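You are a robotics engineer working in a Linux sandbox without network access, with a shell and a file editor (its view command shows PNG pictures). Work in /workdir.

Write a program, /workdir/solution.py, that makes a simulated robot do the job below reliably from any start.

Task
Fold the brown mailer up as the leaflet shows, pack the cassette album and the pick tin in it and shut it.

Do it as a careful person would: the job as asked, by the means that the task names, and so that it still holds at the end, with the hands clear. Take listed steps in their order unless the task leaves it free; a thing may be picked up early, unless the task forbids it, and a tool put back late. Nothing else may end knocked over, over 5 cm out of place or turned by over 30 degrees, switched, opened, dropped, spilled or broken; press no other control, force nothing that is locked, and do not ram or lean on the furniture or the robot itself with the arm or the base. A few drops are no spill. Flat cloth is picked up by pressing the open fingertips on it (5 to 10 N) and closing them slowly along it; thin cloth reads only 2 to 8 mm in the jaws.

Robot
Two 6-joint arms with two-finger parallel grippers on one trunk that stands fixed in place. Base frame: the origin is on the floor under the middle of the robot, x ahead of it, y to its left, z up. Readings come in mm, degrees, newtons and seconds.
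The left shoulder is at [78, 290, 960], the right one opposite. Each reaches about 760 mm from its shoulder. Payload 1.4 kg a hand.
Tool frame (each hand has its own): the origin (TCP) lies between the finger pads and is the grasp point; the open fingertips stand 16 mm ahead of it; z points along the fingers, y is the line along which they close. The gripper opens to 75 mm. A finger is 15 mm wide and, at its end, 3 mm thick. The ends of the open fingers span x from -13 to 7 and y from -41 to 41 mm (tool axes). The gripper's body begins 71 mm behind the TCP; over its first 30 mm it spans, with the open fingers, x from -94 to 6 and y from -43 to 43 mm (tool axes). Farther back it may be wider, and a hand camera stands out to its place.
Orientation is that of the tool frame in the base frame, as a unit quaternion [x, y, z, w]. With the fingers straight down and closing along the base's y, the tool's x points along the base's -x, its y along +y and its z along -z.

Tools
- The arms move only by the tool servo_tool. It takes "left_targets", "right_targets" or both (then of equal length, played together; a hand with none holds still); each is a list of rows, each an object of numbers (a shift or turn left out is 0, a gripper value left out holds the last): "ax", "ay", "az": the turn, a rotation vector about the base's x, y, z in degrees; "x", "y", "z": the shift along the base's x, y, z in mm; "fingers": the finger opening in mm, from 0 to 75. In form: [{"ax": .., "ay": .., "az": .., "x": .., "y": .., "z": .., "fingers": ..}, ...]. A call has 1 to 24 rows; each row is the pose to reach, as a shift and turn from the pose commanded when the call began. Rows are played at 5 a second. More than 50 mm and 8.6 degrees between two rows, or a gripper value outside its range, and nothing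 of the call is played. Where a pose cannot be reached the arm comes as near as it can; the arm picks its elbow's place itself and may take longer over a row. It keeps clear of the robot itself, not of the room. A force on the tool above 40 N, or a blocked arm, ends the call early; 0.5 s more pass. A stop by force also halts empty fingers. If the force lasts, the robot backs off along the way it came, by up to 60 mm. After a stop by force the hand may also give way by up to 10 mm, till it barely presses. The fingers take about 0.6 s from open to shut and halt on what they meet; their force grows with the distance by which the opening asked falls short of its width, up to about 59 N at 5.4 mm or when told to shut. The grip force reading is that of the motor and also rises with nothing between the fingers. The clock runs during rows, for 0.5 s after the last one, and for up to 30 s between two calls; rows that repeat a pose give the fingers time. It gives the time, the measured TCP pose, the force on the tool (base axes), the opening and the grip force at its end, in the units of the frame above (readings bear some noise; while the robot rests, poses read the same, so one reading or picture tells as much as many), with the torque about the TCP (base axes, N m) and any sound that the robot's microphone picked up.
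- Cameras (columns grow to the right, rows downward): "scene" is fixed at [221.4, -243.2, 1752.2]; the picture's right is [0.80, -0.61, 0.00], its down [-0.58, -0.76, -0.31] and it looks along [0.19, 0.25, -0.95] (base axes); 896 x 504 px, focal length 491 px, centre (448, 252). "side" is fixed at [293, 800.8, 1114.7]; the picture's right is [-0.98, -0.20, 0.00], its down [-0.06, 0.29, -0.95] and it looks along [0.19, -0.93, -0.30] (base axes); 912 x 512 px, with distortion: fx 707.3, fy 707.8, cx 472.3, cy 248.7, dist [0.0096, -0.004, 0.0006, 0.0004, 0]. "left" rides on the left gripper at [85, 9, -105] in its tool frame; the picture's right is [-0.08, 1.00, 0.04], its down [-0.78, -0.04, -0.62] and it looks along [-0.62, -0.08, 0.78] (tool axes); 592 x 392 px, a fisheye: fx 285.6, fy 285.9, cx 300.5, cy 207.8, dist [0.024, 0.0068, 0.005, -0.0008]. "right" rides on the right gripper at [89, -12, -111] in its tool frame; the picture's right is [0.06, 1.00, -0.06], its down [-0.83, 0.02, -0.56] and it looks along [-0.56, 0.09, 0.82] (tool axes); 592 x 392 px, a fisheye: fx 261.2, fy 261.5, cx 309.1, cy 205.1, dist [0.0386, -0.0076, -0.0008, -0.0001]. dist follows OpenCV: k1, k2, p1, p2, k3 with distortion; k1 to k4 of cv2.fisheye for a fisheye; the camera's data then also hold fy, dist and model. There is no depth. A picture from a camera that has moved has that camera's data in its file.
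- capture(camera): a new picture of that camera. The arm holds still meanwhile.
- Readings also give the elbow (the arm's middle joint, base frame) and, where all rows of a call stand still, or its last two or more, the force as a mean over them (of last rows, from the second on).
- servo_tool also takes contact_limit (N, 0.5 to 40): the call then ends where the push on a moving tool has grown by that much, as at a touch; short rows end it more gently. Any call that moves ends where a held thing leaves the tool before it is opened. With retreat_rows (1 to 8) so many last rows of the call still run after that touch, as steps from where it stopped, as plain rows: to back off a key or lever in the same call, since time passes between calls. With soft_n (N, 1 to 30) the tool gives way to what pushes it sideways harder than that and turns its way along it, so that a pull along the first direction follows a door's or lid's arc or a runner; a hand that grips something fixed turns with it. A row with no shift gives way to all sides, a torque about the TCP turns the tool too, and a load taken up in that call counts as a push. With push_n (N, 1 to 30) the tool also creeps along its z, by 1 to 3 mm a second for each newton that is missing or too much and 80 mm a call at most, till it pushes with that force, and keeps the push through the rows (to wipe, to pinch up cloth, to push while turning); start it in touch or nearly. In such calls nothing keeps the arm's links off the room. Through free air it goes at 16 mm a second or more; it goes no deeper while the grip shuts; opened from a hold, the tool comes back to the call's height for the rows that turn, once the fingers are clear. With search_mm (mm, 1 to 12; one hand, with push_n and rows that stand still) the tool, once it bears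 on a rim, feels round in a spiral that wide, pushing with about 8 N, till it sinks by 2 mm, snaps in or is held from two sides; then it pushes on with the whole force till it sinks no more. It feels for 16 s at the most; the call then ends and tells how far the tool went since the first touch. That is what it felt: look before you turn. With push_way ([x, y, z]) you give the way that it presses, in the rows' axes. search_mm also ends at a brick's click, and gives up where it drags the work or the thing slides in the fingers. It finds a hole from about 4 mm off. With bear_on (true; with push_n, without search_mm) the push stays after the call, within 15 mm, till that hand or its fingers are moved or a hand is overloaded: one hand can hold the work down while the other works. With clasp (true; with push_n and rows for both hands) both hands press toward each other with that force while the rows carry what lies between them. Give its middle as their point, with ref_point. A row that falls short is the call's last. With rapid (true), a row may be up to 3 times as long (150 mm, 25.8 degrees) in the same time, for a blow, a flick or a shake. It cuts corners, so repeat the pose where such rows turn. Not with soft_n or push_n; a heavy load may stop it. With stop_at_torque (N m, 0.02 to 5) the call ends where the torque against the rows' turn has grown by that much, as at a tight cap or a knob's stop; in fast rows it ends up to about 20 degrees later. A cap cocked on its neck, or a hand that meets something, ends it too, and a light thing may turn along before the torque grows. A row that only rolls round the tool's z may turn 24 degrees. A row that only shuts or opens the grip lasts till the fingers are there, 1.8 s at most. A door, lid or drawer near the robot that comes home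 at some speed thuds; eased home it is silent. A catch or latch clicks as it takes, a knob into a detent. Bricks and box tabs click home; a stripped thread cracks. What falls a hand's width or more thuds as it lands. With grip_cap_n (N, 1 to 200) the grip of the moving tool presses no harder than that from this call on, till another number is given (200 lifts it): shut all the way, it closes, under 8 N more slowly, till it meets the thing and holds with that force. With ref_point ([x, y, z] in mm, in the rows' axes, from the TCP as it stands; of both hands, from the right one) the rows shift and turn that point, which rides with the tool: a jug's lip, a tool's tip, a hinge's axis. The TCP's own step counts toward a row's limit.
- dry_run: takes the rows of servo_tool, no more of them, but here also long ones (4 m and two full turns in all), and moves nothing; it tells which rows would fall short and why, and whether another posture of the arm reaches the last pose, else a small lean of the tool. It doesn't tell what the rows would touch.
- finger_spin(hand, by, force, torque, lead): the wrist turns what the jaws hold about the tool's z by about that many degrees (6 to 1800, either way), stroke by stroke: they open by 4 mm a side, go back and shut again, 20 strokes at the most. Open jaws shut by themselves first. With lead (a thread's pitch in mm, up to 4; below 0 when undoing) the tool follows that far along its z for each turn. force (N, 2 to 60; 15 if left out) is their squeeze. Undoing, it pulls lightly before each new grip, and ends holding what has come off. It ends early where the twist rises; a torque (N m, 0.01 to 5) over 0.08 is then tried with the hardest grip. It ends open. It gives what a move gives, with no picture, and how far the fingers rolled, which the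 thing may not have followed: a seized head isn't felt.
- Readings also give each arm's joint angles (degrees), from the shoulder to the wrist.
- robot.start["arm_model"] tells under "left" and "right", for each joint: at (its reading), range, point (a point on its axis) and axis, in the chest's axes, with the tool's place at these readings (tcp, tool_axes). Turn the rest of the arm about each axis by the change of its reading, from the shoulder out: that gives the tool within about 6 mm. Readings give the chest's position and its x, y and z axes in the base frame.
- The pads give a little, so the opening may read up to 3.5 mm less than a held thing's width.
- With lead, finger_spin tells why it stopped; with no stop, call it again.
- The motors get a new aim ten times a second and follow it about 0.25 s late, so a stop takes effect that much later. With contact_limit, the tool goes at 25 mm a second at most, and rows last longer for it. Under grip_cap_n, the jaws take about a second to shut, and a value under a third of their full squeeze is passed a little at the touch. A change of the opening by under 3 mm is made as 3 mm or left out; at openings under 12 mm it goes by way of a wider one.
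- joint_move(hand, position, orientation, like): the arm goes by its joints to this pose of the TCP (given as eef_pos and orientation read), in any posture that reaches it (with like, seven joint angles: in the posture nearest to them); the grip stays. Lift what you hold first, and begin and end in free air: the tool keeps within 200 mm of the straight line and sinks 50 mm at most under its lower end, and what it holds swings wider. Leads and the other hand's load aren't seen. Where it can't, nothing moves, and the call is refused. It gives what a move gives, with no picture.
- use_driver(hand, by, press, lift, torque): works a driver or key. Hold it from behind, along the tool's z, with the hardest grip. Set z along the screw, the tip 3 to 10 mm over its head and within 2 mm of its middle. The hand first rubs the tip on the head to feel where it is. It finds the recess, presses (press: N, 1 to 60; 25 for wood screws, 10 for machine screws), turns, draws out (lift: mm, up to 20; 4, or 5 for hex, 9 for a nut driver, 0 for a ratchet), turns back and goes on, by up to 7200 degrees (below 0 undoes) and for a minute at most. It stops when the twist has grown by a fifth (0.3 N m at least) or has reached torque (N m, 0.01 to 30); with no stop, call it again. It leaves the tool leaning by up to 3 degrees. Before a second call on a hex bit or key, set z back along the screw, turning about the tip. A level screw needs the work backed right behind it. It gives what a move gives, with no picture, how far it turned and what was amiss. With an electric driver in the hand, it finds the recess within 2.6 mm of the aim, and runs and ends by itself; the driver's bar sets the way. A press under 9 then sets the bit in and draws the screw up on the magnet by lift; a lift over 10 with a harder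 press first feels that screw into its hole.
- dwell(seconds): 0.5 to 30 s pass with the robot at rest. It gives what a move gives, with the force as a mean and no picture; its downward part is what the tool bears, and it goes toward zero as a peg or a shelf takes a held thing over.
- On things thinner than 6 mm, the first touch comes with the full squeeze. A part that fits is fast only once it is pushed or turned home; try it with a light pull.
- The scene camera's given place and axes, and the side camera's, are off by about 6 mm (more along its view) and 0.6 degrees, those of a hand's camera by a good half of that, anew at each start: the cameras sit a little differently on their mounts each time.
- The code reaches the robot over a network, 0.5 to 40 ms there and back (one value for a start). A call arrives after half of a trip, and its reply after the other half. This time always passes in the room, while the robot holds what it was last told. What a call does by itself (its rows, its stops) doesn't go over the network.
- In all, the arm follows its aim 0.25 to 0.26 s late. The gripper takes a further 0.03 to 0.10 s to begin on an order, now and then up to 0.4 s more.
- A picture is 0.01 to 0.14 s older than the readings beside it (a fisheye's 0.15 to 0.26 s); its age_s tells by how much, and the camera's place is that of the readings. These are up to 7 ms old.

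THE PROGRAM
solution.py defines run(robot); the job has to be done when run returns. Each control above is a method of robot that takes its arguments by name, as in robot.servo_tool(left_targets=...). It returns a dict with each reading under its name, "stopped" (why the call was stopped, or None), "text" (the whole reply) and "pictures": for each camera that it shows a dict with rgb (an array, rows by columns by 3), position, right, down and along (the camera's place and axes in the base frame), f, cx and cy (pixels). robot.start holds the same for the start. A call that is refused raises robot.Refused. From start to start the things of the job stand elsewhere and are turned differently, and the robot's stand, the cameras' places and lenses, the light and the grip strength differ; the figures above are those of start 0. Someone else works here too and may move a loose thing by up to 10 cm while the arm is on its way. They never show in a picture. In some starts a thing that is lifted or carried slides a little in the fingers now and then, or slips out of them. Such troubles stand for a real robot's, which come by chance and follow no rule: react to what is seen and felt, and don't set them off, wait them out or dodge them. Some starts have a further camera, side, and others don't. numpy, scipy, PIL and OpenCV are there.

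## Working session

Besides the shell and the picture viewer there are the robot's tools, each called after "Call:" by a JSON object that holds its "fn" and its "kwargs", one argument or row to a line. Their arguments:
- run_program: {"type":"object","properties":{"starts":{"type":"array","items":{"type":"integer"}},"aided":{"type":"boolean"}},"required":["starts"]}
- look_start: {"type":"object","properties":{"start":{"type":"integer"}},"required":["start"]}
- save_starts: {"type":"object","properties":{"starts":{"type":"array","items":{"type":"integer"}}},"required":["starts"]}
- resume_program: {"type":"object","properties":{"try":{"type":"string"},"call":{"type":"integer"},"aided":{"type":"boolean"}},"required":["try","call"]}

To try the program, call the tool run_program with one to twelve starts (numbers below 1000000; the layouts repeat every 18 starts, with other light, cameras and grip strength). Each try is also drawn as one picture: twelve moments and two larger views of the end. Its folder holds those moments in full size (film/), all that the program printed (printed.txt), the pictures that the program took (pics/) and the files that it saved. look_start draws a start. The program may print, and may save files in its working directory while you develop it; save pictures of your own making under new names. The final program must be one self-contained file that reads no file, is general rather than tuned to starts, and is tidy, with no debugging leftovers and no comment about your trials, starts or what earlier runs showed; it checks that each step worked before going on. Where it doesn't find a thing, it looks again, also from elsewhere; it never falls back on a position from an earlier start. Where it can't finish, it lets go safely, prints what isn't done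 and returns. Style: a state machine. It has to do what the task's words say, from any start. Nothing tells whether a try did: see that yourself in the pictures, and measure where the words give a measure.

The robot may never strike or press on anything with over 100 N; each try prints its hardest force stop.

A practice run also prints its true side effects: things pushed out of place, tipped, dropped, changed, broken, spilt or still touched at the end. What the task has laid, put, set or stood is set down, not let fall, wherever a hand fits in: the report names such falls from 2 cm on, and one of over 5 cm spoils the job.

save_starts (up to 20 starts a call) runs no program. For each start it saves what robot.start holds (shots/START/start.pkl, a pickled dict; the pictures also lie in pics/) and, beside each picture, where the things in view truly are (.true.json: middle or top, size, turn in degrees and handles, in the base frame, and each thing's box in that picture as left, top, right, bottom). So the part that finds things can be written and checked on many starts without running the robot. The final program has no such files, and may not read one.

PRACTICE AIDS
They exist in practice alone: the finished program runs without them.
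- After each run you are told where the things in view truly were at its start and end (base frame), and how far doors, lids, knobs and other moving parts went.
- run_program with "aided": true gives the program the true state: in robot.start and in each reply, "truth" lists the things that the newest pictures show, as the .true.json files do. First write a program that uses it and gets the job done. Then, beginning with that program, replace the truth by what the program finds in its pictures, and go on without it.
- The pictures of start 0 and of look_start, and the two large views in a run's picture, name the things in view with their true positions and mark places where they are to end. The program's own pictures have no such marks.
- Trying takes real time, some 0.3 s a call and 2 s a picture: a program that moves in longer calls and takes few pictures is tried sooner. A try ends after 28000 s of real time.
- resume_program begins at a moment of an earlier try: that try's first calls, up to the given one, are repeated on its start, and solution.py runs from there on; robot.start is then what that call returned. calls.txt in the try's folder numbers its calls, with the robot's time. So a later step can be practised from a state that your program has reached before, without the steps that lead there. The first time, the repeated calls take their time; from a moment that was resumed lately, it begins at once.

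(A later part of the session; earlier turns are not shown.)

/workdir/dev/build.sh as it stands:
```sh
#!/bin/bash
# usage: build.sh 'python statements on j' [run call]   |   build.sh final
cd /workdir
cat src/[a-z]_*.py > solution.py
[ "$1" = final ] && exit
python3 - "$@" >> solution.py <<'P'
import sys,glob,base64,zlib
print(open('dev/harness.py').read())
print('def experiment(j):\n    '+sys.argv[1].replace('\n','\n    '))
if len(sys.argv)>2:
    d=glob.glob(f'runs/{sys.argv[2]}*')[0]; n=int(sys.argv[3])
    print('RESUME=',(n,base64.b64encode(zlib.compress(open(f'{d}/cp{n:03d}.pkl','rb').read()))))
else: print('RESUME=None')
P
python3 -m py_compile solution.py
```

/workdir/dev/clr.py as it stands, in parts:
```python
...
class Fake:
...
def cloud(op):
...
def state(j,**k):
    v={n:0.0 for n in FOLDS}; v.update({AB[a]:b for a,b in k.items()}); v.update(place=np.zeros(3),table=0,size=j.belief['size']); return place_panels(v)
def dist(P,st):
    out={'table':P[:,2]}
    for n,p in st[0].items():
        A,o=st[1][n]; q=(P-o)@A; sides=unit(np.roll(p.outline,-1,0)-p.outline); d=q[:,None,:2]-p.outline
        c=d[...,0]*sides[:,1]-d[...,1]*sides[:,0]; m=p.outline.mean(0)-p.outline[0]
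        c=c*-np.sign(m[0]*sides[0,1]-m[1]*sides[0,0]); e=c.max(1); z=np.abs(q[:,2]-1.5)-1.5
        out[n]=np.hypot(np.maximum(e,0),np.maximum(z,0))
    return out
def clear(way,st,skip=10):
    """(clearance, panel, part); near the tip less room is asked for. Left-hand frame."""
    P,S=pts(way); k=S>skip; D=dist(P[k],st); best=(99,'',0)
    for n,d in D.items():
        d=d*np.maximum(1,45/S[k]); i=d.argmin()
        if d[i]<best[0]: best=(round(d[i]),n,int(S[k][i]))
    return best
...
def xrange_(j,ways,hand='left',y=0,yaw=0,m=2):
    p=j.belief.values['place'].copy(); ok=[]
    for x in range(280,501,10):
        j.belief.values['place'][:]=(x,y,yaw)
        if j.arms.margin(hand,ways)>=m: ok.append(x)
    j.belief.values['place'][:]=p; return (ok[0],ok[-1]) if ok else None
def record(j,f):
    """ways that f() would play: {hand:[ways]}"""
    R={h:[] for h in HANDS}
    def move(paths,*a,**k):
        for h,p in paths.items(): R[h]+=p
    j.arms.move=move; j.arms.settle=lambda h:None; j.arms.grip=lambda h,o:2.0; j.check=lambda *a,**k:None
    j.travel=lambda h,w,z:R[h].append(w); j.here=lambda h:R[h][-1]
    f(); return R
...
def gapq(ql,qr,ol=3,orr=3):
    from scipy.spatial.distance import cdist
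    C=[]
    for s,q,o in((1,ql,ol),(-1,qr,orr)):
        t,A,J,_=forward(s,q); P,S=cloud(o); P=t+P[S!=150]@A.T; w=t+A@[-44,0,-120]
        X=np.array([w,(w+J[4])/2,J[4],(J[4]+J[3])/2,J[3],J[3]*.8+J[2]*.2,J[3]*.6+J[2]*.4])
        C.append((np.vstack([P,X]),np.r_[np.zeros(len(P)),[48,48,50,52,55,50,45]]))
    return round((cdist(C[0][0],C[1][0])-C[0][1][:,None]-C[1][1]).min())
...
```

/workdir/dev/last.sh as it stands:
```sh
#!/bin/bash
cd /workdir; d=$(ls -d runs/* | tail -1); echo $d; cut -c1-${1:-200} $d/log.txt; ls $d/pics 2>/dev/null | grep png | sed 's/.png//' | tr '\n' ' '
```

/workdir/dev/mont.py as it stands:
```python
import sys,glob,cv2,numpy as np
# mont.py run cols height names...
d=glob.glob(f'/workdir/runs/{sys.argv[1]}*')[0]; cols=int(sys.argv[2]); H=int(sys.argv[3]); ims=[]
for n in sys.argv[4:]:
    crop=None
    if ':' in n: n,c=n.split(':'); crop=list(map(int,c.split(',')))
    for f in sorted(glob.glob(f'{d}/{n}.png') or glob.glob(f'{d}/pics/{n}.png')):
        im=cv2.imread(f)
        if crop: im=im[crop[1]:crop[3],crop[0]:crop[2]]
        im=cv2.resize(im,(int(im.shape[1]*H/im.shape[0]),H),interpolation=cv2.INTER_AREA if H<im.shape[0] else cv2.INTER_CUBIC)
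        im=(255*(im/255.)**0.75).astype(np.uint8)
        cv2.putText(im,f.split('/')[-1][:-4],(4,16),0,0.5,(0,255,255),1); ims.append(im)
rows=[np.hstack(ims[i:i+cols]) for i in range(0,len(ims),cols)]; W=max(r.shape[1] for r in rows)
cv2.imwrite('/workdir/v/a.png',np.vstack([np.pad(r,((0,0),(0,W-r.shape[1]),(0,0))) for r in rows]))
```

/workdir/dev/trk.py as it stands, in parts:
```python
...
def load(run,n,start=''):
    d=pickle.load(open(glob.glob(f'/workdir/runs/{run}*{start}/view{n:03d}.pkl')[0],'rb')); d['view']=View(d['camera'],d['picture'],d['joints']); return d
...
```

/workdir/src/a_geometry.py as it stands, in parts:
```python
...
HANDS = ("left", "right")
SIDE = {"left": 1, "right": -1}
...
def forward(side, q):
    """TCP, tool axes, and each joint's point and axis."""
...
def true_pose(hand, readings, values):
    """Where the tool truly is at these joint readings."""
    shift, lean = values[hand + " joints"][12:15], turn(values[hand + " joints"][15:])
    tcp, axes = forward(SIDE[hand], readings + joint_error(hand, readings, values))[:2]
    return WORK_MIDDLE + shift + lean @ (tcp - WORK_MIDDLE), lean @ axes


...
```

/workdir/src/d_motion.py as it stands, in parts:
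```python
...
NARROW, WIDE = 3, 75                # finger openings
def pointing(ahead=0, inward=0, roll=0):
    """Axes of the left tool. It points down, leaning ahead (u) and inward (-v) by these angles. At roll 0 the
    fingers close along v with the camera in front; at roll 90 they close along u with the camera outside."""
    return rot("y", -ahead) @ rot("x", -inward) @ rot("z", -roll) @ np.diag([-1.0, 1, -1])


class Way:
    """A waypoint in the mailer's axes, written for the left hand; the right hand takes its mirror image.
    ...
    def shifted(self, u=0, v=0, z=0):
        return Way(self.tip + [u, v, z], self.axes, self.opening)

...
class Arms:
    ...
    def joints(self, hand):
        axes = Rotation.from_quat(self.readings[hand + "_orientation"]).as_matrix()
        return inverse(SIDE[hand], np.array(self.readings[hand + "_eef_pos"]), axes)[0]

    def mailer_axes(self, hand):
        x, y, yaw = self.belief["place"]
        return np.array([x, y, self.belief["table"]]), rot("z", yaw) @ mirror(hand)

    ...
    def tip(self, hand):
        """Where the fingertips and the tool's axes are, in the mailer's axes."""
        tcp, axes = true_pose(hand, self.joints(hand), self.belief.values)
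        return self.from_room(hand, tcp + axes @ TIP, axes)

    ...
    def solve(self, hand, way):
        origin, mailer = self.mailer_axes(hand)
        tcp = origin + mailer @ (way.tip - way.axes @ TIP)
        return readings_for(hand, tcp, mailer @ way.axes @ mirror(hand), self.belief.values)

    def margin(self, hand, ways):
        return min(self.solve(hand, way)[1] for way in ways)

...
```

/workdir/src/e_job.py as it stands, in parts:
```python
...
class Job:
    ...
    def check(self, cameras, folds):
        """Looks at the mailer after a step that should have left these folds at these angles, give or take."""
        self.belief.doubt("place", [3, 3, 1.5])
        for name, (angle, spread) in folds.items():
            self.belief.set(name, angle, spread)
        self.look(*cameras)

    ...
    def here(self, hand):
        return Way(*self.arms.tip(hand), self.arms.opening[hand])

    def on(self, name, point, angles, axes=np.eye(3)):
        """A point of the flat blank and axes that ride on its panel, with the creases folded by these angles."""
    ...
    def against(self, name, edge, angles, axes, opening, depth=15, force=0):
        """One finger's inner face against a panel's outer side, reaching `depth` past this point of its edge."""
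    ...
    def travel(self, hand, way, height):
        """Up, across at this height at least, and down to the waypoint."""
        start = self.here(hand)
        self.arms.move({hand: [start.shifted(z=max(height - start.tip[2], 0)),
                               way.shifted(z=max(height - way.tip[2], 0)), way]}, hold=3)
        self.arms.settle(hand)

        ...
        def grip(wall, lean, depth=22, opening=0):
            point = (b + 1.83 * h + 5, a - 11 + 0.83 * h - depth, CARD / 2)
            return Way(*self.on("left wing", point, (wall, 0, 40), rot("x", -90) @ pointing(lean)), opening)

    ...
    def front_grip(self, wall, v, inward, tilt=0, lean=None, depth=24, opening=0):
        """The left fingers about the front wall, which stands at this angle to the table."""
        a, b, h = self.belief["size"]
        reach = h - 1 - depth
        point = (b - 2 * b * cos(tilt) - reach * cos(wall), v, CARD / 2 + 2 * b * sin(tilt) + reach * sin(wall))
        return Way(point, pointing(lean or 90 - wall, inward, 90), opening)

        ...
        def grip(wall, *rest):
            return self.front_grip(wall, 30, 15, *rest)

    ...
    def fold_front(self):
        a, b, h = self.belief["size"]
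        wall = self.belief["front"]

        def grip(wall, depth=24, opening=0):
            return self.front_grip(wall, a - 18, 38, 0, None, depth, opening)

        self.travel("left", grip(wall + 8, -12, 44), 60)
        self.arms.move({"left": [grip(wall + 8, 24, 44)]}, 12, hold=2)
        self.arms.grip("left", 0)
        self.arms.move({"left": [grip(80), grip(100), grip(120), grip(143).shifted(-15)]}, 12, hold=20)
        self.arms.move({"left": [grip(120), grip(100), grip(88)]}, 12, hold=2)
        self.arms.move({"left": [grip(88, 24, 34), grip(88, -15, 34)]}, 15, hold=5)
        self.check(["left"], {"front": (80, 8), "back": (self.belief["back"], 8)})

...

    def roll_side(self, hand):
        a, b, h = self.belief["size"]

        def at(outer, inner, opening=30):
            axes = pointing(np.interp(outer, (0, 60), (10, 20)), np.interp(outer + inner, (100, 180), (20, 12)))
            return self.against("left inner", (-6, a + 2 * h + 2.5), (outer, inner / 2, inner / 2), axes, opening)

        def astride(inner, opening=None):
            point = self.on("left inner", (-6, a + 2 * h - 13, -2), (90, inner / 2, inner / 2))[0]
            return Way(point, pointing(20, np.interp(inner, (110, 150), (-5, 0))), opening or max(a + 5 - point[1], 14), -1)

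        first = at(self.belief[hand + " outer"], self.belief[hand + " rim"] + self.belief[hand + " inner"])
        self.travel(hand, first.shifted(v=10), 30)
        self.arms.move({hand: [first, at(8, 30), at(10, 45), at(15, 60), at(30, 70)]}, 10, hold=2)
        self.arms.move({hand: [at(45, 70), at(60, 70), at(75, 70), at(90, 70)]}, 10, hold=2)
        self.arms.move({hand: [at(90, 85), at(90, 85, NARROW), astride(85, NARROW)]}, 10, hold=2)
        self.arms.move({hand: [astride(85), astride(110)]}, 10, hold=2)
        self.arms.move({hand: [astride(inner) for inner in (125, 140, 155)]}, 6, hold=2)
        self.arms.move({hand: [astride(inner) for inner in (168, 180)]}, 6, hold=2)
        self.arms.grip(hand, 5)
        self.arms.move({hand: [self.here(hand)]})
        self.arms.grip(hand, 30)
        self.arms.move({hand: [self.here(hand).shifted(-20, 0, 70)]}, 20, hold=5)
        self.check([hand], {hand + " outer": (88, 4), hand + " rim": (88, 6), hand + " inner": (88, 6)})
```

```bash
cd /workdir && dev/last.sh
```

```text
runs/045_start0
55 AID (0.0 0.0 -0.2) 0 bm=[395,-36,739]-85/0 ca=[509,304,771]-88/0 pt=[470,-324,746]140/0 lfe=1 F=1 B=76 L=1 rbe=-4 rlw=32
56 travel l(-114 30 64) e(2 0 -1) F(0 -1 -1)  
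58 travel r(53 168 155) e(-1 0 -1) F(2 0 0)  
59 raise_front r(77 39 157) e(1 -1 1) F(-2 1 0)  
60 raise_front r(166 41 115) e(1 1 2) F(-2 1 1)  bm=[399,-36,760]-85/21 B=66 L=0
61 raise_front l(-84 31 51) e(-1 1 -1) F(0 0 1)  
62 raise_front l(-83 29 51) e(-1 -1 -1) F(0 0 1)  
64 raise_front r(55 170 157) e(1 2 0) F(2 0 -1) l(-78 31 56) e(3 1 3) F(-1 -2 1)  bm=[401,-35,757]-84/19 F=12 B=64
65 raise_front l(-33 23 37) e(12 -7 3) F(2 0 6)  bm=[417,-42,739]-84/0 F=99 lbe=-4 B=65
66 raise_front l(-74 31 33) e(-2 1 2) F(0 0 1)  bm=[391,-40,741]-86/1 low=1 F=61 B=66
67 raise_front l(-91 29 67) e(0 -1 1) F(0 0 -1)  bm=[391,-40,739]-86/0 F=53
68 AID (0.1 0.1 -0.1) [146] 
69 travel l(-92 81 63) e(-1 1 0) F(0 -1 -1)  
70 fold_front l(-73 79 32) e(1 -1 0) F(-1 1 1)  
   !! 72 {'stopped': 'stopped in row 18 (left hand): the arm was blocked; the commanded pose is now the measured one', 'hardest press of base, trunk or arm so far': '44 N', 'stopped in row 18 (left ha
72 fold_front l(-13 60 55) e(31 -20 32) F(-14 2 12)  bm=[419,-52,756]-79/16 lfe=-4 low=3 F=124 B=64 llw=-3
File "solution.py", line 649, in move | File "solution.py", line 680, in play | <run_path>.Failed: a move was stopped: stopped in row 18 (left hand): the arm was blocked; the commanded pose is now the
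73 snap ('scene',) 
END bm=[419,-52,756]-79/16 ca=[509,304,771]-88/0 pt=[470,-324,746]140/0 lfe=-4 low=3 F=124 lbe=-4 B=64 llw=-3 rbe=-4 rlw=32
077_scene 094_left 100_scene 
```

```bash
cd /workdir && ls runs/045_start0/film; python3 - <<'E'
import cv2
im=cv2.imread('/workdir/runs/045_start0/film.png'); print(im.shape)
h=im.shape[0]; cv2.imwrite('/workdir/v/a.png',im[int(h*0.58):])
E
```

```text
00_103s.png
01_104s.png
02_104s.png
03_112s.png
04_119s.png
05_126s.png
06_126s.png
07_135s.png
08_144s.png
09_148s.png
10_148s.png
11_148s.png
(1000, 1280, 3)
```

View /workdir/v/a.png

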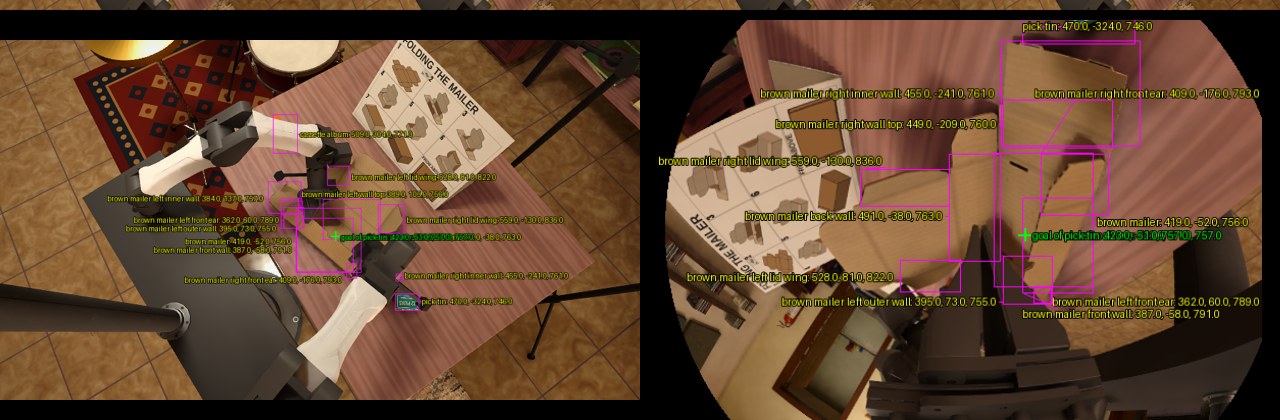

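```bash
cd /workdir && grep '!!' runs/045_start0/log.txt; tail -3 runs/045_start0/calls.txt | cut -c1-300; python3 - <<'E'
from dev.clr import *
d=pickle.load(open('runs/045_start0/view073.pkl','rb'))
for h in HANDS:
    q=d['arms'][h][0]; t,A,J,_=forward(SIDE[h],q); print(h,q,t,'cam',t+A@[95,0,-123],'J',J[2:5].round().tolist())
    t,A=true_pose(h,q,d['values']); print('  true',t,t+A@[95,0,-123])
print(gapq(d['arms']['left'][0],d['arms']['right'][0]))
E
python3 dev/mont.py 045 1 560 100_scene:200,40,620,330
```

```text
   !! 72 {'stopped': 'stopped in row 18 (left hand): the arm was blocked; the commanded pose is now the measured one', 'hardest press of base, trunk or arm so far': '44 N', 'stopped in row 18 (left hand)': 'the arm was blocked; the commanded pose is now the measured one'}
71 143.7 s servo_tool
72 147.7 s servo_tool
73 147.7 s capture
left [ 21.4  66.2  59.8  75.2  29.4 -48.5] [386.6  33.5 809.2] cam [383.2 187.4 830.6] J [[304.0, 205.0, 1066.0], [521.0, 120.0, 971.0], [496.0, 129.0, 902.0]]
  true [380.   32.9 798.5] [380.3 186.9 819.3]
right [ 14.1   9.4 115.4  26.6  76.1 -83.2] [ 459.8 -201.8  910.6] cam [ 435.  -333.   990.2] J [[121.0, -285.0, 1220.0], [350.0, -227.0, 1130.0], [384.0, -219.0, 1065.0]]
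  true [ 453.4 -201.3  905.2] [ 429.8 -335.5  980.1]
177
```

View /workdir/v/a.png

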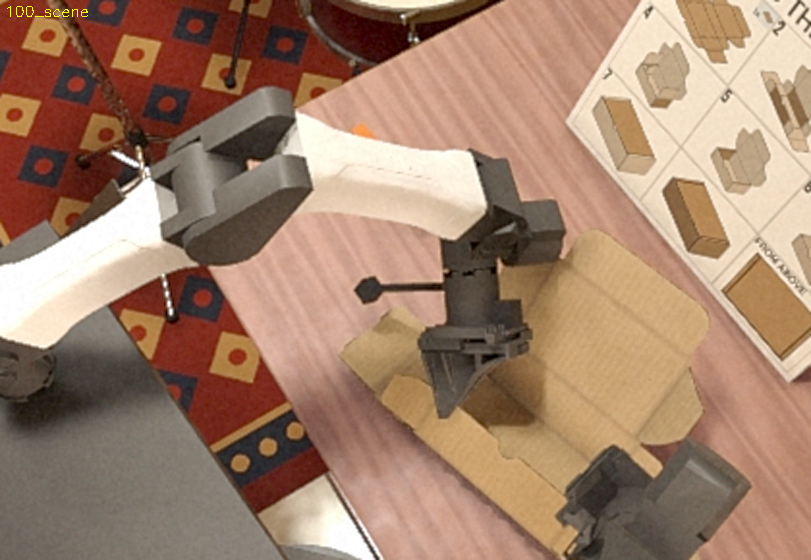

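```bash
cd /workdir && python3 - <<'E'
from dev.clr import *
S=Fake.start; j=job(); out=[]
for cam,crop,z in (('side',(330,0,700,420),1.5),):
    P=S['pictures'][cam]; im=cv2.resize(P['rgb'][...,::-1].copy(),None,fx=z,fy=z,interpolation=cv2.INTER_CUBIC); im=(255*(im/255.)**0.6).astype(np.uint8)
    R=np.array([P['right'],P['down'],P['along']])
    def px(p):
        c=R@(p-P['position']); return (int(z*(P['f']*c[0]/c[2]+P['cx'])),int(z*(P['f']*c[1]/c[2]+P['cy'])))
    t,A,J,sp=forward(1,j.arms.joints('left')); print(sp[4],J[3:5])
    for p in (J[3],J[4],t): cv2.circle(im,px(p),3,(0,255,255),-1)
    for s in (-100,-50,50,100): cv2.circle(im,px(J[4]+s*sp[4]),3,(0,0,255) if s>0 else (0,255,0),-1)
    out.append(im[int(crop[1]*z):int(crop[3]*z),int(crop[0]*z):int(crop[2]*z)])
cv2.imwrite('v/a.png',np.hstack(out))
E
```

```text
[ 0.9 -0.5  0. ] [[ 345.1  144.7 1211.8]
 [ 345.5  144.5 1137.9]]
```

View /workdir/v/a.png

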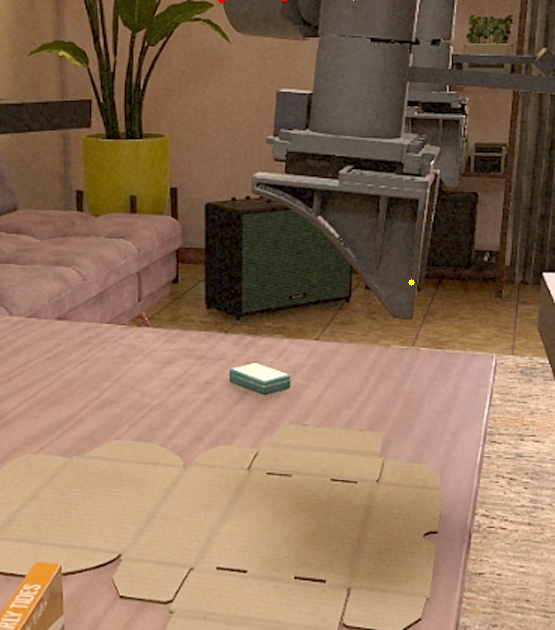

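```bash
cd /workdir
cat >> dev/clr.py <<'E'
gapq0=gapq
def armballs(s,q):
    t,A,J,sp=forward(s,q); w=t+A@[-44,0,-110]
    X=np.array([w,(w+J[4])/2,J[4],J[4]+40*sp[4],J[4]+78*sp[4],(J[4]+J[3])/2+35*sp[4],J[3],J[3]*.8+J[2]*.2,J[3]*.6+J[2]*.4])
    return X,np.array([32,32,34,36,38,36,42,40,40])
def gapq(ql,qr,ol=3,orr=3):
    from scipy.spatial.distance import cdist
    C=[]
    for s,q,o in((1,ql,ol),(-1,qr,orr)):
        t,A,J,_=forward(s,q); P,S=cloud(o); P=t+P[S!=150]@A.T; X,r=armballs(s,q)
        C.append((np.vstack([P,X]),np.r_[np.zeros(len(P)),r]))
    return round((cdist(C[0][0],C[1][0])-C[0][1][:,None]-C[1][1]).min())
def wrist(j,w,st):
    o,M=j.arms.mailer_axes('left'); X,r=armballs(1,j.arms.solve('left',w)[0])
    return round(min((d-r).min() for d in dist((X-o)@M,st).values()))
E
python3 - <<'E'
from dev.clr import *
D=pickle.load(open('dev/armarm.pkl','rb')); print(type(D),len(D),str(D[0])[:300])
E
```

```text
<class 'tuple'> 2 [(array([ 11.3,  33.4, 122.2,  -2.2,  86.1,  10.3]), array([ 23.6,  37.7, 159.2, -69.4,  66. ,  20.9])), (array([ 12.4,  33.6, 121.9,  -2. ,  86.6,  11.2]), array([ 25.2,  37.8, 158.5, -69.4,  67.2,  21.9])), (array([ 13.5,  33.8, 121.6,  -1.9,  87.2,  12.2]), array([ 26.8,  37.9, 157.8, -69.2,  68.
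```

```bash
cd /workdir && python3 - <<'E'
from dev.clr import *
D=pickle.load(open('dev/armarm.pkl','rb'))
for X in D:
    print(len(X))
    for g in (gapq0,gapq): print(np.percentile([g(a,b,75,75) for a,b in X[::max(1,len(X)//300)]],[0,2,10,25,50,75,90,100]))
j=job((385,-20,0)); a,b,h=j.belief['size']
for wall in (125,132,140):
  for beta,v in ((15,30),(30,35),(38,78),(25,115),(38,125)):
        w=j.front_grip(wall,v,beta)
        Bm=[B for B in range(80,10,-2) if wrist(j,w,state(j,B=B))>0 and clear(w,state(j,B=B),30)[0]>0][:1]
        Bw=[B for B in range(80,10,-2) if wrist(j,w,state(j,B=B,llw=170))>0 and clear(w,state(j,B=B,llw=170),30)[0]>0][:1]
        print(wall,beta,v,Bm,Bw,xrange_(j,[w],y=-20))
E
```

```text
4918
[-85.  -54.9 -16.   10.   70.  140.2 197.3 275. ]
[-59.  -47.5  -9.6  10.   70.  140.2 197.3 275. ]
53
[-46.  -43.9 -34.8 -24.  -11.    2.   16.2  32. ]
[-35.  -30.9 -21.6 -14.   -9.    2.   14.8  39. ]
125 15 30 [52] [52] (280, 390)
125 30 35 [52] [52] (280, 440)
125 38 78 [50] [76] (280, 470)
125 25 115 [50] [78] (280, 440)
125 38 125 [78] [80] (280, 470)
132 15 30 [40] [40] (280, 350)
132 30 35 [40] [38] (280, 400)
132 38 78 [38] [68] (280, 430)
132 25 115 [38] [68] (280, 400)
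132 38 125 [68] [80] (280, 430)
140 15 30 [30] [30] (280, 300)
140 30 35 [26] [22] (280, 360)
140 38 78 [24] [56] (280, 390)
140 25 115 [22] [56] (280, 350)
140 38 125 [76] [80] (280, 380)
```

```bash
cd /workdir && python3 - <<'E'
from dev.ed import *
rep("self.front_grip(wall, a - 18, 38, 0, None, depth, opening)","self.front_grip(wall, 30, 25, 0, None, depth, opening)")
rep("grip(120), grip(143).shifted(-15)]","grip(120).shifted(-10), grip(132).shifted(-20)]")
E
dev/build.sh 'j.check([]); j.fold_front(); need("F",62); QUIET.append(1); j.hold_base("right"); j.stand_walls("left"); j.fold_back_ear("left"); j.fold_front_ear("left"); j.unpin("right",80); j.travel("right",Way((0,170,90),pointing(0,30,60)),90); j.hold_base("left"); j.fold_back_ear("right"); j.fold_front_ear("right"); QUIET.pop(); j.stand_walls("right"); j.hook_side("right"); snap("scene")' 045 68
```

```text
(no output)
```

Call:
{"fn": "resume_program", "kwargs": {
  "try": "045_start0",
  "call": 68,
  "aided": true
}}

```text
start 0: the program ran to its end; ended at 313 s after 62 calls; force stops 0; side effects: order is still touched; order right inner is still touched; picture: runs/046_start0/film.png
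truly, at the start (base frame, mm): brown mailer middle [386.0, 23.0, 739.0], turned -93.0 degrees; cassette album middle [509.0, 304.0, 771.0], turned -88.0 degrees; brown mailer inside top [390.0, 23.0, 740.0], turned -93.0 degrees; pick tin middle [470.0, -324.0, 746.0], turned 140.0 degrees; brown mailer left front ear middle [308.0, 147.0, 739.0], turned to -0.0 degrees (shut 90.0, open 0.0); brown mailer left outer wall middle [393.0, 151.0, 739.0], turned to -0.0 degrees (shut 90.0, open 0.0); brown mailer left wall top middle [394.0, 183.0, 739.0], turned to 0.0 degrees (shut 90.0, open 0.0); brown mailer front wall middle [301.0, 27.0, 739.0], turned to 0.0 degrees (shut 90.0, open 0.0); brown mailer left inner wall middle [396.0, 215.0, 739.0], turned to 0.0 degrees (shut 90.0, open 0.0); brown mailer left back ear middle [477.0, 139.0, 739.0], turned to 0.0 degrees (shut 90.0, open 0.0); brown mailer back wall middle [472.0, 19.0, 739.0], turned to -0.0 degrees (shut 90.0, open 0.0); brown mailer right front ear middle [296.0, -93.0, 739.0], turned to -0.0 degrees (shut 90.0, open 0.0); brown mailer right outer wall middle [380.0, -104.0, 739.0], turned to -0.0 degrees (shut 90.0, open 0.0); brown mailer left lid wing middle [562.0, 123.0, 739.0], turned to 0.0 degrees (shut 90.0, open 0.0); brown mailer lid middle [556.0, 15.0, 739.0], turned to -0.0 degrees (shut 90.0, open 0.0); brown mailer right wall top middle [378.0, -137.0, 739.0], turned to 0.0 degrees (shut 90.0, open 0.0)
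truly, at the end (base frame, mm): brown mailer middle [401.0, -46.0, 739.0], turned -95.0 degrees; cassette album middle [509.0, 304.0, 771.0], turned -88.0 degrees; brown mailer inside top [405.0, -47.0, 740.0], turned -95.0 degrees; pick tin middle [470.0, -324.0, 746.0], turned 140.0 degrees; brown mailer right inner wall middle [385.0, -227.0, 768.0], turned to 10.8 degrees (shut 90.0, open 0.0); brown mailer left back ear middle [453.0, 49.0, 774.0], turned to 80.5 degrees (shut 90.0, open 0.0); brown mailer right wall top middle [387.0, -205.0, 745.0], turned to 32.7 degrees (shut 90.0, open 0.0); brown mailer left front ear middle [370.0, 57.0, 773.0], turned to 77.7 degrees (shut 90.0, open 0.0); brown mailer left outer wall middle [413.0, 81.0, 739.0], turned to 0.1 degrees (shut 90.0, open 0.0); brown mailer back wall middle [467.0, -52.0, 767.0], turned to 70.7 degrees (shut 90.0, open 0.0); brown mailer front wall middle [337.0, -40.0, 767.0], turned to 74.1 degrees (shut 90.0, open 0.0); brown mailer right outer wall middle [390.0, -173.0, 741.0], turned to 3.5 degrees (shut 90.0, open 0.0); brown mailer right front ear middle [352.0, -141.0, 773.0], turned to 80.3 degrees (shut 90.0, open 0.0); brown mailer right back ear middle [435.0, -150.0, 773.0], turned to 78.6 degrees (shut 90.0, open 0.0); brown mailer left wall top middle [416.0, 113.0, 739.0], turned to 0.0 degrees (shut 90.0, open 0.0); brown mailer right lid wing middle [471.0, -155.0, 852.0], turned to 43.9 degrees (shut 90.0, open 0.0)
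truly, parts that move: brown mailer left front ear turns from 90 (shut) to 0 (open) degrees: -0 at the start, -0 to 138.7 on the way, 77.7 at the end; brown mailer left outer wall turns from 90 (shut) to 0 (open) degrees: -0 at the start, -0 to 0.9 on the way, 0.1 at the end; brown mailer left wall top turns from 90 (shut) to 0 (open) degrees: 0 at the start, 0 to 0.1 on the way, 0 at the end; brown mailer front wall turns from 90 (shut) to 0 (open) degrees: 0 at the start, 0 to 129.3 on the way, 74.1 at the end; brown mailer left inner wall turns from 90 (shut) to 0 (open) degrees: 0 at the start, 0 to 0 on the way, -0 at the end; brown mailer left back ear turns from 90 (shut) to 0 (open) degrees: 0 at the start, -3.8 to 143.8 on the way, 80.5 at the end; brown mailer back wall turns from 90 (shut) to 0 (open) degrees: -0 at the start, -0 to 91 on the way, 70.7 at the end; brown mailer right front ear turns from 90 (shut) to 0 (open) degrees: -0 at the start, -0 to 143.1 on the way, 80.3 at the end
```

```bash
cd /workdir && dev/last.sh
```

```text
runs/046_start0
68 AID (0.1 0.1 -0.1) 0 bm=[391,-40,739]-86/0 ca=[509,304,771]-88/0 pt=[470,-324,746]140/0 lfe=1 low=1 F=53 lbe=-4 B=66 rbe=-4 rlw=32
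69 travel l(-92 30 63) e(0 0 0) F(0 -1 -1)  
70 fold_front l(-72 28 31) e(1 -2 0) F(-1 0 1)  
73 fold_front l(-49 25 28) e(5 -5 1) F(-1 1 2)  bm=[380,-44,739]-87/1 lfe=0 low=0 F=129 B=50 L=-1
74 fold_front l(-60 26 37) e(-3 -4 1) F(1 0 1)  bm=[389,-42,741]-87/1 F=88 B=56 row=1
75 fold_front l(-58 27 75) e(1 -3 1) F(0 0 -1)  bm=[392,-42,739]-88/0 F=74 B=58
76 AID (-0.1 -0.2 0.1) [112] 
86 AID (-0.2 0.3 0.2) [128] bm=[401,-46,739]-94/0 lbe=-3 B=51 row=0 llw=-2 rbe=-3
92 AID (-0.0 0.2 0.3) [168] bm=[402,-46,739]-95/0 lbe=81 B=58
97 AID (-0.1 0.3 0.5) [117] lfe=78 F=66
108 AID (-0.8 0.4 -0.4) [196] bm=[403,-46,739]-94/0 lbe=80 B=59 rbe=79
113 AID (-1.0 0.2 -0.4) [111] F=64 rfe=80
114 travel r(112 120 47) e(3 1 3) F(0 0 1)  B=50 rlw=24
115 stand_walls r(61 69 61) e(10 0 -3) F(7 3 0)  bm=[401,-46,739]-95/0 B=91 L=-11 rlw=32
116 stand_walls r(86 139 78) e(1 0 -1) F(-2 -1 1)  B=70 L=-1
118 travel r(-78 74 38) e(-4 1 -3) F(0 0 1)  B=71 llw=-1 L=1
119 stand_walls r(-45 71 50) e(-3 -2 -2) F(-2 1 -1)  F=92
120 stand_walls r(-68 70 97) e(3 -3 3) F(0 0 -1)  F=74
121 AID (1.0 0.3 0.3) [129] 
122 travel r(1 207 16) e(1 -1 2) F(0 0 0)  
123 hook r(-3 208 2) e(-3 0 0) F(0 0 11)  
124 hook r(-3 205 2) e(-3 0 1) F(-3 5 7)  
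125 hook r(-2 202 3) e(-2 -2 1) F(-3 5 5)  
127 hook r(-2 177 54) e(-2 2 1) F(-1 5 3)  rwt=40 riw=16 rlw=44
128 hook r(-2 185 52) e(-2 4 -1) F(1 1 0)  row=4 rwt=33 riw=11
129 AID (0.4 -0.0 0.1) [101] 
130 snap ('scene',) 
END bm=[401,-46,739]-95/0 ca=[509,304,771]-88/0 pt=[470,-324,746]140/0 lfe=78 F=74 lbe=80 B=71 rfe=80 row=4 llw=-1 L=1 rwt=33 riw=11 rbe=79 rlw=44
095_left 105_left 118_left 126_left 132_left 145_right 151_right 160_right 169_right 170_scene 
```

```bash
cd /workdir
python3 - <<'E'
from dev.ed import *
sub('roll_side','''
    def roll_side(self, hand):
        a, b, h = self.belief["size"]

        def at(outer, inner, force=3, opening=30):
            axes = pointing(np.interp(outer, (0, 45), (15, 32)), np.interp(outer + inner, (80, 170), (35, 12)))
            return self.against("left inner", (-6, a + 2 * h + 2.5), (outer, inner / 2, inner / 2), axes, opening, 18, force)

        def astride(inner, opening=None, force=6):
            point = self.on("left inner", (-6, a + 2 * h - 15, -2), (90, inner / 2, inner / 2))[0]
            axes = pointing(32, np.interp(inner, (110, 150), (-5, 0)))
            return Way(point, axes, opening or max(a + 5 - point[1], 14), -1, (0, 0, -force))

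        self.arms.move({hand: [at(6, 48)]}, 6, hold=2)
        self.arms.move({hand: [at(15, 55), at(30, 55), at(45, 55)]}, 10, hold=2)
        self.arms.move({hand: [at(60, 55), at(75, 55), at(90, 55)]}, 10, hold=10)
        self.arms.move({hand: [at(90, 70, 5), at(90, 88, 6)]}, 10, hold=10)
        self.arms.move({hand: [at(90, 88, 6, NARROW), astride(88, NARROW)]}, 10, hold=2)
        self.arms.move({hand: [astride(88), astride(110)]}, 10, hold=2)
        self.arms.move({hand: [astride(inner, None, 4) for inner in (125, 140, 155)]}, 6, hold=2)
        self.arms.move({hand: [astride(inner, None, 0) for inner in (168, 180)]}, 6, hold=2)
        self.arms.grip(hand, 5)
        self.arms.move({hand: [self.here(hand)]})
        self.arms.grip(hand, 30)
        self.arms.move({hand: [self.here(hand).shifted(-35, 0, 70)]}, 20, hold=5)
        self.check([hand], {hand + " outer": (88, 4), hand + " rim": (88, 6), hand + " inner": (88, 6)})
''')
from dev.clr import *
j=job((400,44,5))
R=record(j,lambda:j.roll_side('left'))['left']; hold=Way((5,44,3),pointing(4,30,90),16,force=(0,0,-16))
st=state(j,B=85,F=85,llw=44,lfe=90,lbe=90)
for w in R: print(w.tip.round(),round(w.opening),round(j.arms.margin('left',[w])),gap(j,w,hold),clear(w,st,20),wrist(j,w,st))
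E
```

```text
[ -9. 170.  46.] 30 36 163 (55, 'left wing', 52) 95
[ -9. 159.  61.] 30 35 149 (47, 'left wing', 52) 87
[-10. 143.  78.] 30 33 132 (40, 'left wing', 52) 77
[-10. 122.  90.] 30 30 111 (38, 'left wing', 61) 65
[-9. 99. 97.] 30 33 88 (32, 'left wing', 61) 58
[-9. 75. 97.] 30 34 64 (25, 'left wing', 61) 64
[-9. 51. 92.] 30 34 42 (31, 'left wing', 61) 70
[-8. 45. 83.] 30 33 36 (34, 'left wing', 70) 71
[-8. 41. 71.] 30 32 35 (33, 'left wing', 70) 69
[-6. 55. 68.] 3 31 56 (30, 'left wing', 100) 61
[-6. 57. 69.] 3 33 26 (38, 'tuck', 78) 66
[-7. 78. 70.] 45 32 47 (29, 'left wing', 61) 67
[-7. 78. 55.] 45 30 44 (21, 'left wing', 70) 59
[-7. 80. 45.] 42 29 45 (17, 'left wing', 78) 56
[-6. 83. 36.] 37 29 49 (8, 'left wing', 78) 50
[-6. 86. 29.] 30 29 53 (3, 'left wing', 78) 47
[-6. 90. 25.] 22 29 54 (3, 'left wing', 78) 45
[-6. 93. 23.] 15 29 58 (3, 'left wing', 78) 43
[-6. 93. 23.] 15 29 58 (3, 'left wing', 78) 43
[-41.  93.  93.] 15 21 85 (63, 'left wing', 61) 97
```

```bash
cd /workdir && dev/build.sh 'j.check([]); j.roll_side("right"); snap("scene")' 046 129
```

```text
(no output)
```

Call:
{"fn": "resume_program", "kwargs": {
  "try": "046_start0",
  "call": 129,
  "aided": true
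}}

```text
start 0: the program ran to its end; ended at 338 s after 14 calls; force stops 0; side effects: order is still touched; picture: runs/047_start0/film.png
truly, at the start (base frame, mm): brown mailer middle [386.0, 23.0, 739.0], turned -93.0 degrees; cassette album middle [509.0, 304.0, 771.0], turned -88.0 degrees; brown mailer inside top [390.0, 23.0, 740.0], turned -93.0 degrees; pick tin middle [470.0, -324.0, 746.0], turned 140.0 degrees; brown mailer left front ear middle [308.0, 147.0, 739.0], turned to -0.0 degrees (shut 90.0, open 0.0); brown mailer left outer wall middle [393.0, 151.0, 739.0], turned to -0.0 degrees (shut 90.0, open 0.0); brown mailer left wall top middle [394.0, 183.0, 739.0], turned to 0.0 degrees (shut 90.0, open 0.0); brown mailer front wall middle [301.0, 27.0, 739.0], turned to 0.0 degrees (shut 90.0, open 0.0); brown mailer left inner wall middle [396.0, 215.0, 739.0], turned to 0.0 degrees (shut 90.0, open 0.0); brown mailer left back ear middle [477.0, 139.0, 739.0], turned to 0.0 degrees (shut 90.0, open 0.0); brown mailer back wall middle [472.0, 19.0, 739.0], turned to -0.0 degrees (shut 90.0, open 0.0); brown mailer right front ear middle [296.0, -93.0, 739.0], turned to -0.0 degrees (shut 90.0, open 0.0); brown mailer right outer wall middle [380.0, -104.0, 739.0], turned to -0.0 degrees (shut 90.0, open 0.0); brown mailer left lid wing middle [562.0, 123.0, 739.0], turned to 0.0 degrees (shut 90.0, open 0.0); brown mailer lid middle [556.0, 15.0, 739.0], turned to -0.0 degrees (shut 90.0, open 0.0); brown mailer right wall top middle [378.0, -137.0, 739.0], turned to 0.0 degrees (shut 90.0, open 0.0)
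truly, at the end (base frame, mm): brown mailer middle [402.0, -46.0, 739.0], turned -95.0 degrees; cassette album middle [509.0, 304.0, 771.0], turned -88.0 degrees; brown mailer inside top [405.0, -47.0, 740.0], turned -95.0 degrees; pick tin middle [470.0, -324.0, 746.0], turned 140.0 degrees; brown mailer left back ear middle [453.0, 48.0, 774.0], turned to 80.5 degrees (shut 90.0, open 0.0); brown mailer left front ear middle [370.0, 57.0, 773.0], turned to 77.7 degrees (shut 90.0, open 0.0); brown mailer right front ear middle [352.0, -141.0, 773.0], turned to 80.3 degrees (shut 90.0, open 0.0); brown mailer left outer wall middle [413.0, 81.0, 739.0], turned to 0.1 degrees (shut 90.0, open 0.0); brown mailer back wall middle [467.0, -52.0, 767.0], turned to 70.7 degrees (shut 90.0, open 0.0); brown mailer front wall middle [337.0, -41.0, 767.0], turned to 74.0 degrees (shut 90.0, open 0.0); brown mailer left wall top middle [416.0, 113.0, 739.0], turned to 0.0 degrees (shut 90.0, open 0.0); brown mailer right back ear middle [435.0, -150.0, 773.0], turned to 78.6 degrees (shut 90.0, open 0.0); brown mailer right outer wall middle [390.0, -174.0, 739.0], turned to -0.0 degrees (shut 90.0, open 0.0); brown mailer right lid wing middle [471.0, -156.0, 852.0], turned to 43.9 degrees (shut 90.0, open 0.0); brown mailer right wall top middle [387.0, -206.0, 740.0], turned to 24.0 degrees (shut 90.0, open 0.0); brown mailer right inner wall middle [385.0, -233.0, 756.0], turned to 5.9 degrees (shut 90.0, open 0.0)
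truly, parts that move: brown mailer left front ear turns from 90 (shut) to 0 (open) degrees: -0 at the start, -0 to 138.7 on the way, 77.7 at the end; brown mailer left outer wall turns from 90 (shut) to 0 (open) degrees: -0 at the start, -0 to 0.8 on the way, 0.1 at the end; brown mailer left wall top turns from 90 (shut) to 0 (open) degrees: 0 at the start, 0 to 0.1 on the way, 0 at the end; brown mailer front wall turns from 90 (shut) to 0 (open) degrees: 0 at the start, 0 to 129.3 on the way, 74 at the end; brown mailer left inner wall turns from 90 (shut) to 0 (open) degrees: 0 at the start, 0 to 0 on the way, -0 at the end; brown mailer left back ear turns from 90 (shut) to 0 (open) degrees: 0 at the start, -3.8 to 143.8 on the way, 80.5 at the end; brown mailer back wall turns from 90 (shut) to 0 (open) degrees: -0 at the start, -0 to 91 on the way, 70.7 at the end; brown mailer right front ear turns from 90 (shut) to 0 (open) degrees: -0 at the start, -0 to 143.1 on the way, 80.3 at the end
```

```bash
cd /workdir && dev/last.sh
```

```text
runs/047_start0
129 AID (0.4 -0.0 0.1) 0 bm=[401,-46,739]-95/0 ca=[509,304,771]-88/0 pt=[470,-324,746]140/0 lfe=78 F=74 lbe=80 B=71 rfe=80 row=4 llw=-1 L=1 rwt=33 riw=11 rbe=79 rlw=44
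130 roll_side r(-4 195 38) e(5 21 -10) F(-1 12 7)  row=0 rwt=21 riw=7
131 roll_side r(-11 119 96) e(-1 -6 3) F(2 0 -1)  bm=[402,-46,739]-95/0 rwt=24 riw=6
132 roll_side r(-10 48 94) e(-1 -4 0) F(-1 1 0)  
133 roll_side r(-14 45 67) e(-7 3 -6) F(-1 1 0)  
134 roll_side r(-12 58 66) e(-6 0 -4) F(-1 1 0)  
135 roll_side r(-15 85 50) e(-8 5 -6) F(0 0 1)  
136 roll_side r(-12 92 24) e(-6 4 -5) F(0 0 1)  
137 roll_side r(-6 96 21) e(0 1 -2) F(0 0 1)  rfe=84
139 roll_side r(-5 96 21) e(1 0 0) F(-1 1 0)  rfe=89
141 roll_side r(-37 94 92) e(3 -3 1) F(0 0 -1)  rfe=80
142 AID (-1.4 0.1 -0.1) [81] 
143 snap ('scene',) 
END bm=[402,-46,739]-95/0 ca=[509,304,771]-88/0 pt=[470,-324,746]140/0 lfe=78 F=74 lbe=80 B=71 rfe=80 llw=-1 L=1 rwt=24 riw=6 rbe=79 rlw=44
170_right 185_right 186_scene 
```

```bash
cd /workdir
python3 - <<'E'
from dev.ed import *
rep('''np.interp(outer + inner, (80, 170), (35, 12)))''','''np.interp(outer + inner, (80, 170), (42, 12)))''')
rep('''        self.arms.move({hand: [at(6, 48)]}, 6, hold=2)
''','''        first = at(self.belief[hand + " outer"], self.belief[hand + " rim"] + self.belief[hand + " inner"], 0)
        self.travel(hand, first.shifted(v=22), 60)
        self.arms.move({hand: [first]}, 8, hold=2)
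        self.arms.move({hand: [at(6, 48)]}, 6, hold=2)
''')
E
dev/build.sh 'j.check([]); j.roll_side("right"); snap("scene")' 047 142
```

```text
(no output)
```

Call:
{"fn": "resume_program", "kwargs": {
  "try": "047_start0",
  "call": 142,
  "aided": true
}}

```text
start 0: the program ran to its end; ended at 360 s after 10 calls; force stops 1, the hardest at 57 N; side effects: order is still touched; order right inner is still touched; picture: runs/048_start0/film.png
truly, at the start (base frame, mm): brown mailer middle [386.0, 23.0, 739.0], turned -93.0 degrees; cassette album middle [509.0, 304.0, 771.0], turned -88.0 degrees; brown mailer inside top [390.0, 23.0, 740.0], turned -93.0 degrees; pick tin middle [470.0, -324.0, 746.0], turned 140.0 degrees; brown mailer left front ear middle [308.0, 147.0, 739.0], turned to -0.0 degrees (shut 90.0, open 0.0); brown mailer left outer wall middle [393.0, 151.0, 739.0], turned to -0.0 degrees (shut 90.0, open 0.0); brown mailer left wall top middle [394.0, 183.0, 739.0], turned to 0.0 degrees (shut 90.0, open 0.0); brown mailer front wall middle [301.0, 27.0, 739.0], turned to 0.0 degrees (shut 90.0, open 0.0); brown mailer left inner wall middle [396.0, 215.0, 739.0], turned to 0.0 degrees (shut 90.0, open 0.0); brown mailer left back ear middle [477.0, 139.0, 739.0], turned to 0.0 degrees (shut 90.0, open 0.0); brown mailer back wall middle [472.0, 19.0, 739.0], turned to -0.0 degrees (shut 90.0, open 0.0); brown mailer right front ear middle [296.0, -93.0, 739.0], turned to -0.0 degrees (shut 90.0, open 0.0); brown mailer right outer wall middle [380.0, -104.0, 739.0], turned to -0.0 degrees (shut 90.0, open 0.0); brown mailer left lid wing middle [562.0, 123.0, 739.0], turned to 0.0 degrees (shut 90.0, open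 0.0); brown mailer lid middle [556.0, 15.0, 739.0], turned to -0.0 degrees (shut 90.0, open 0.0); brown mailer right wall top middle [378.0, -137.0, 739.0], turned to 0.0 degrees (shut 90.0, open 0.0)
truly, at the end (base frame, mm): brown mailer middle [402.0, -47.0, 739.0], turned -95.0 degrees; cassette album middle [509.0, 304.0, 771.0], turned -88.0 degrees; brown mailer inside top [405.0, -47.0, 740.0], turned -95.0 degrees; pick tin middle [470.0, -324.0, 746.0], turned 140.0 degrees; brown mailer right inner wall middle [395.0, -117.0, 800.0], turned to 47.8 degrees (shut 90.0, open 0.0); brown mailer right wall top middle [393.0, -148.0, 799.0], turned to 51.9 degrees (shut 90.0, open 0.0); brown mailer right front ear middle [352.0, -139.0, 773.0], turned to 87.4 degrees (shut 90.0, open 0.0); brown mailer right outer wall middle [393.0, -147.0, 768.0], turned to 84.2 degrees (shut 90.0, open 0.0); brown mailer left back ear middle [454.0, 48.0, 774.0], turned to 80.5 degrees (shut 90.0, open 0.0); brown mailer left front ear middle [369.0, 57.0, 773.0], turned to 77.7 degrees (shut 90.0, open 0.0); brown mailer left outer wall middle [413.0, 81.0, 739.0], turned to 0.1 degrees (shut 90.0, open 0.0); brown mailer right back ear middle [436.0, -146.0, 774.0], turned to 87.1 degrees (shut 90.0, open 0.0); brown mailer back wall middle [468.0, -53.0, 766.0], turned to 69.3 degrees (shut 90.0, open 0.0); brown mailer front wall middle [337.0, -41.0, 767.0], turned to 72.6 degrees (shut 90.0, open 0.0); brown mailer right lid wing middle [474.0, -156.0, 851.0], turned to 43.9 degrees (shut 90.0, open 0.0); brown mailer left wall top middle [416.0, 113.0, 739.0], turned to 0.0 degrees (shut 90.0, open 0.0)
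truly, parts that move: brown mailer left front ear turns from 90 (shut) to 0 (open) degrees: -0 at the start, -0 to 77.7 on the way, 77.7 at the end; brown mailer left outer wall turns from 90 (shut) to 0 (open) degrees: -0 at the start, -0 to 0.1 on the way, 0.1 at the end; brown mailer left wall top turns from 90 (shut) to 0 (open) degrees: 0 at the start, 0 to 0 on the way, 0 at the end; brown mailer front wall turns from 90 (shut) to 0 (open) degrees: 0 at the start, 0 to 74.1 on the way, 72.6 at the end; brown mailer left inner wall turns from 90 (shut) to 0 (open) degrees: 0 at the start, 0 to 0 on the way, 0 at the end; brown mailer left back ear turns from 90 (shut) to 0 (open) degrees: 0 at the start, 0 to 80.5 on the way, 80.5 at the end; brown mailer back wall turns from 90 (shut) to 0 (open) degrees: -0 at the start, -0 to 70.7 on the way, 69.3 at the end; brown mailer right front ear turns from 90 (shut) to 0 (open) degrees: -0 at the start, -0 to 88.6 on the way, 87.4 at the end
```

```bash
cd /workdir && dev/last.sh
```

```text
runs/048_start0
142 AID (-1.4 0.1 -0.1) 0 bm=[402,-46,739]-95/0 ca=[509,304,771]-88/0 pt=[470,-324,746]140/0 lfe=78 F=74 lbe=80 B=71 rfe=80 llw=-1 L=1 rwt=24 riw=6 rbe=79 rlw=44
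143 travel r(-8 211 24) e(0 0 -1) F(-1 0 1)  
144 roll_side r(-10 190 25) e(-1 0 0) F(1 3 0)  rwt=23
145 roll_side r(-9 173 51) e(0 -3 2) F(1 1 -1)  row=7 rwt=36 riw=12
146 roll_side r(-13 122 96) e(-2 -4 2) F(1 1 0)  row=42 rwt=45 riw=15
147 roll_side r(-9 48 96) e(0 -4 2) F(-1 1 1)  F=73 B=69 rfe=88 row=86 rwt=46 rbe=88
148 roll_side r(-8 40 72) e(0 -2 -1) F(0 1 3)  row=85 rwt=55 riw=38
149 roll_side r(-8 52 69) e(-2 -6 -1) F(-1 0 2)  row=84 riw=40 rbe=87
150 roll_side r(-11 77 60) e(-4 -2 3) F(-10 -3 29)  bm=[402,-47,739]-95/0 rfe=87 rwt=52 riw=47
   !! 151 {'stopped': 'stopped in row 3 (right hand): the force on the tool passed its limit at 57 N (the readings are from after the stop); the commanded pose is now the measured one', 'stopped in ro
151 roll_side r(-11 77 65) e(-5 -11 35) F(-6 -1 18)  riw=48
File "solution.py", line 649, in move | File "solution.py", line 680, in play | <run_path>.Failed: a move was stopped: stopped in row 3 (right hand): the force on the tool passed its limit at 57 N (th
152 snap ('scene',) 
END bm=[402,-47,739]-95/0 ca=[509,304,771]-88/0 pt=[470,-324,746]140/0 lfe=78 F=73 lbe=80 B=69 rfe=87 row=84 llw=-1 L=1 rwt=52 riw=48 rbe=87 rlw=44
186_right 197_scene 
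```

```bash
cd /workdir && python3 - <<'E'
from dev.ed import *
sub('roll_side','''
    def roll_side(self, hand):
        a, b, h = self.belief["size"]

        def at(outer, inner, force=1.5, opening=30):
            axes = pointing(np.interp(outer, (0, 45), (15, 32)), np.interp(outer + inner, (80, 170), (42, 12)))
            return self.against("left inner", (-6, a + 2 * h + 2.5), (outer, inner * 0.7, inner * 0.3), axes, opening, 18, force)

        first = at(self.belief[hand + " outer"], self.belief[hand + " rim"] + self.belief[hand + " inner"], 0)
        self.travel(hand, first.shifted(v=22), 60)
        self.arms.move({hand: [first, at(6, 48)]}, 6)
        self.arms.move({hand: [at(outer, 58) for outer in range(15, 91, 15)] + [at(88, 75, 2), at(88, 92, 3)]}, 10)
        self.arms.move({hand: [at(88, 92, 3, NARROW)]}, 10, hold=2)
        self.tuck_side(hand)

    def tuck_side(self, hand):
        a, b, h = self.belief["size"]

        def astride(inner, opening=None):
            outer = np.interp(inner, (115, 150), (85, 90))
            point = self.on("left inner", (-6, a + 2 * h - 15, -2), (outer, inner / 2, inner / 2))[0]
            axes = pointing(32, np.interp(inner, (110, 150), (-5, 0)))
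            outside = a + np.interp(inner, (120, 150), (22, 4))
            return Way(point, axes, opening or max(outside - point[1], 14), -1)

        self.arms.move({hand: [astride(95, NARROW), astride(95), astride(115)]}, 10, hold=2)
        self.arms.move({hand: [astride(inner) for inner in (125, 140)]}, 6, hold=2)
        self.arms.move({hand: [astride(155)]}, 6, hold=2)
        self.arms.move({hand: [astride(inner) for inner in (168, 180)]}, 6, hold=2)
        self.arms.grip(hand, 5)
        self.arms.move({hand: [self.here(hand)]})
        self.arms.grip(hand, 30)
        self.arms.move({hand: [self.here(hand).shifted(-35, 0, 70)]}, 20, hold=5)
        self.check([hand], {hand + " outer": (88, 4), hand + " rim": (88, 6), hand + " inner": (88, 6)})
''')
E
dev/build.sh 'j.check([]); j.tuck_side("right"); snap("scene")' 048 149
```

```text
(no output)
```

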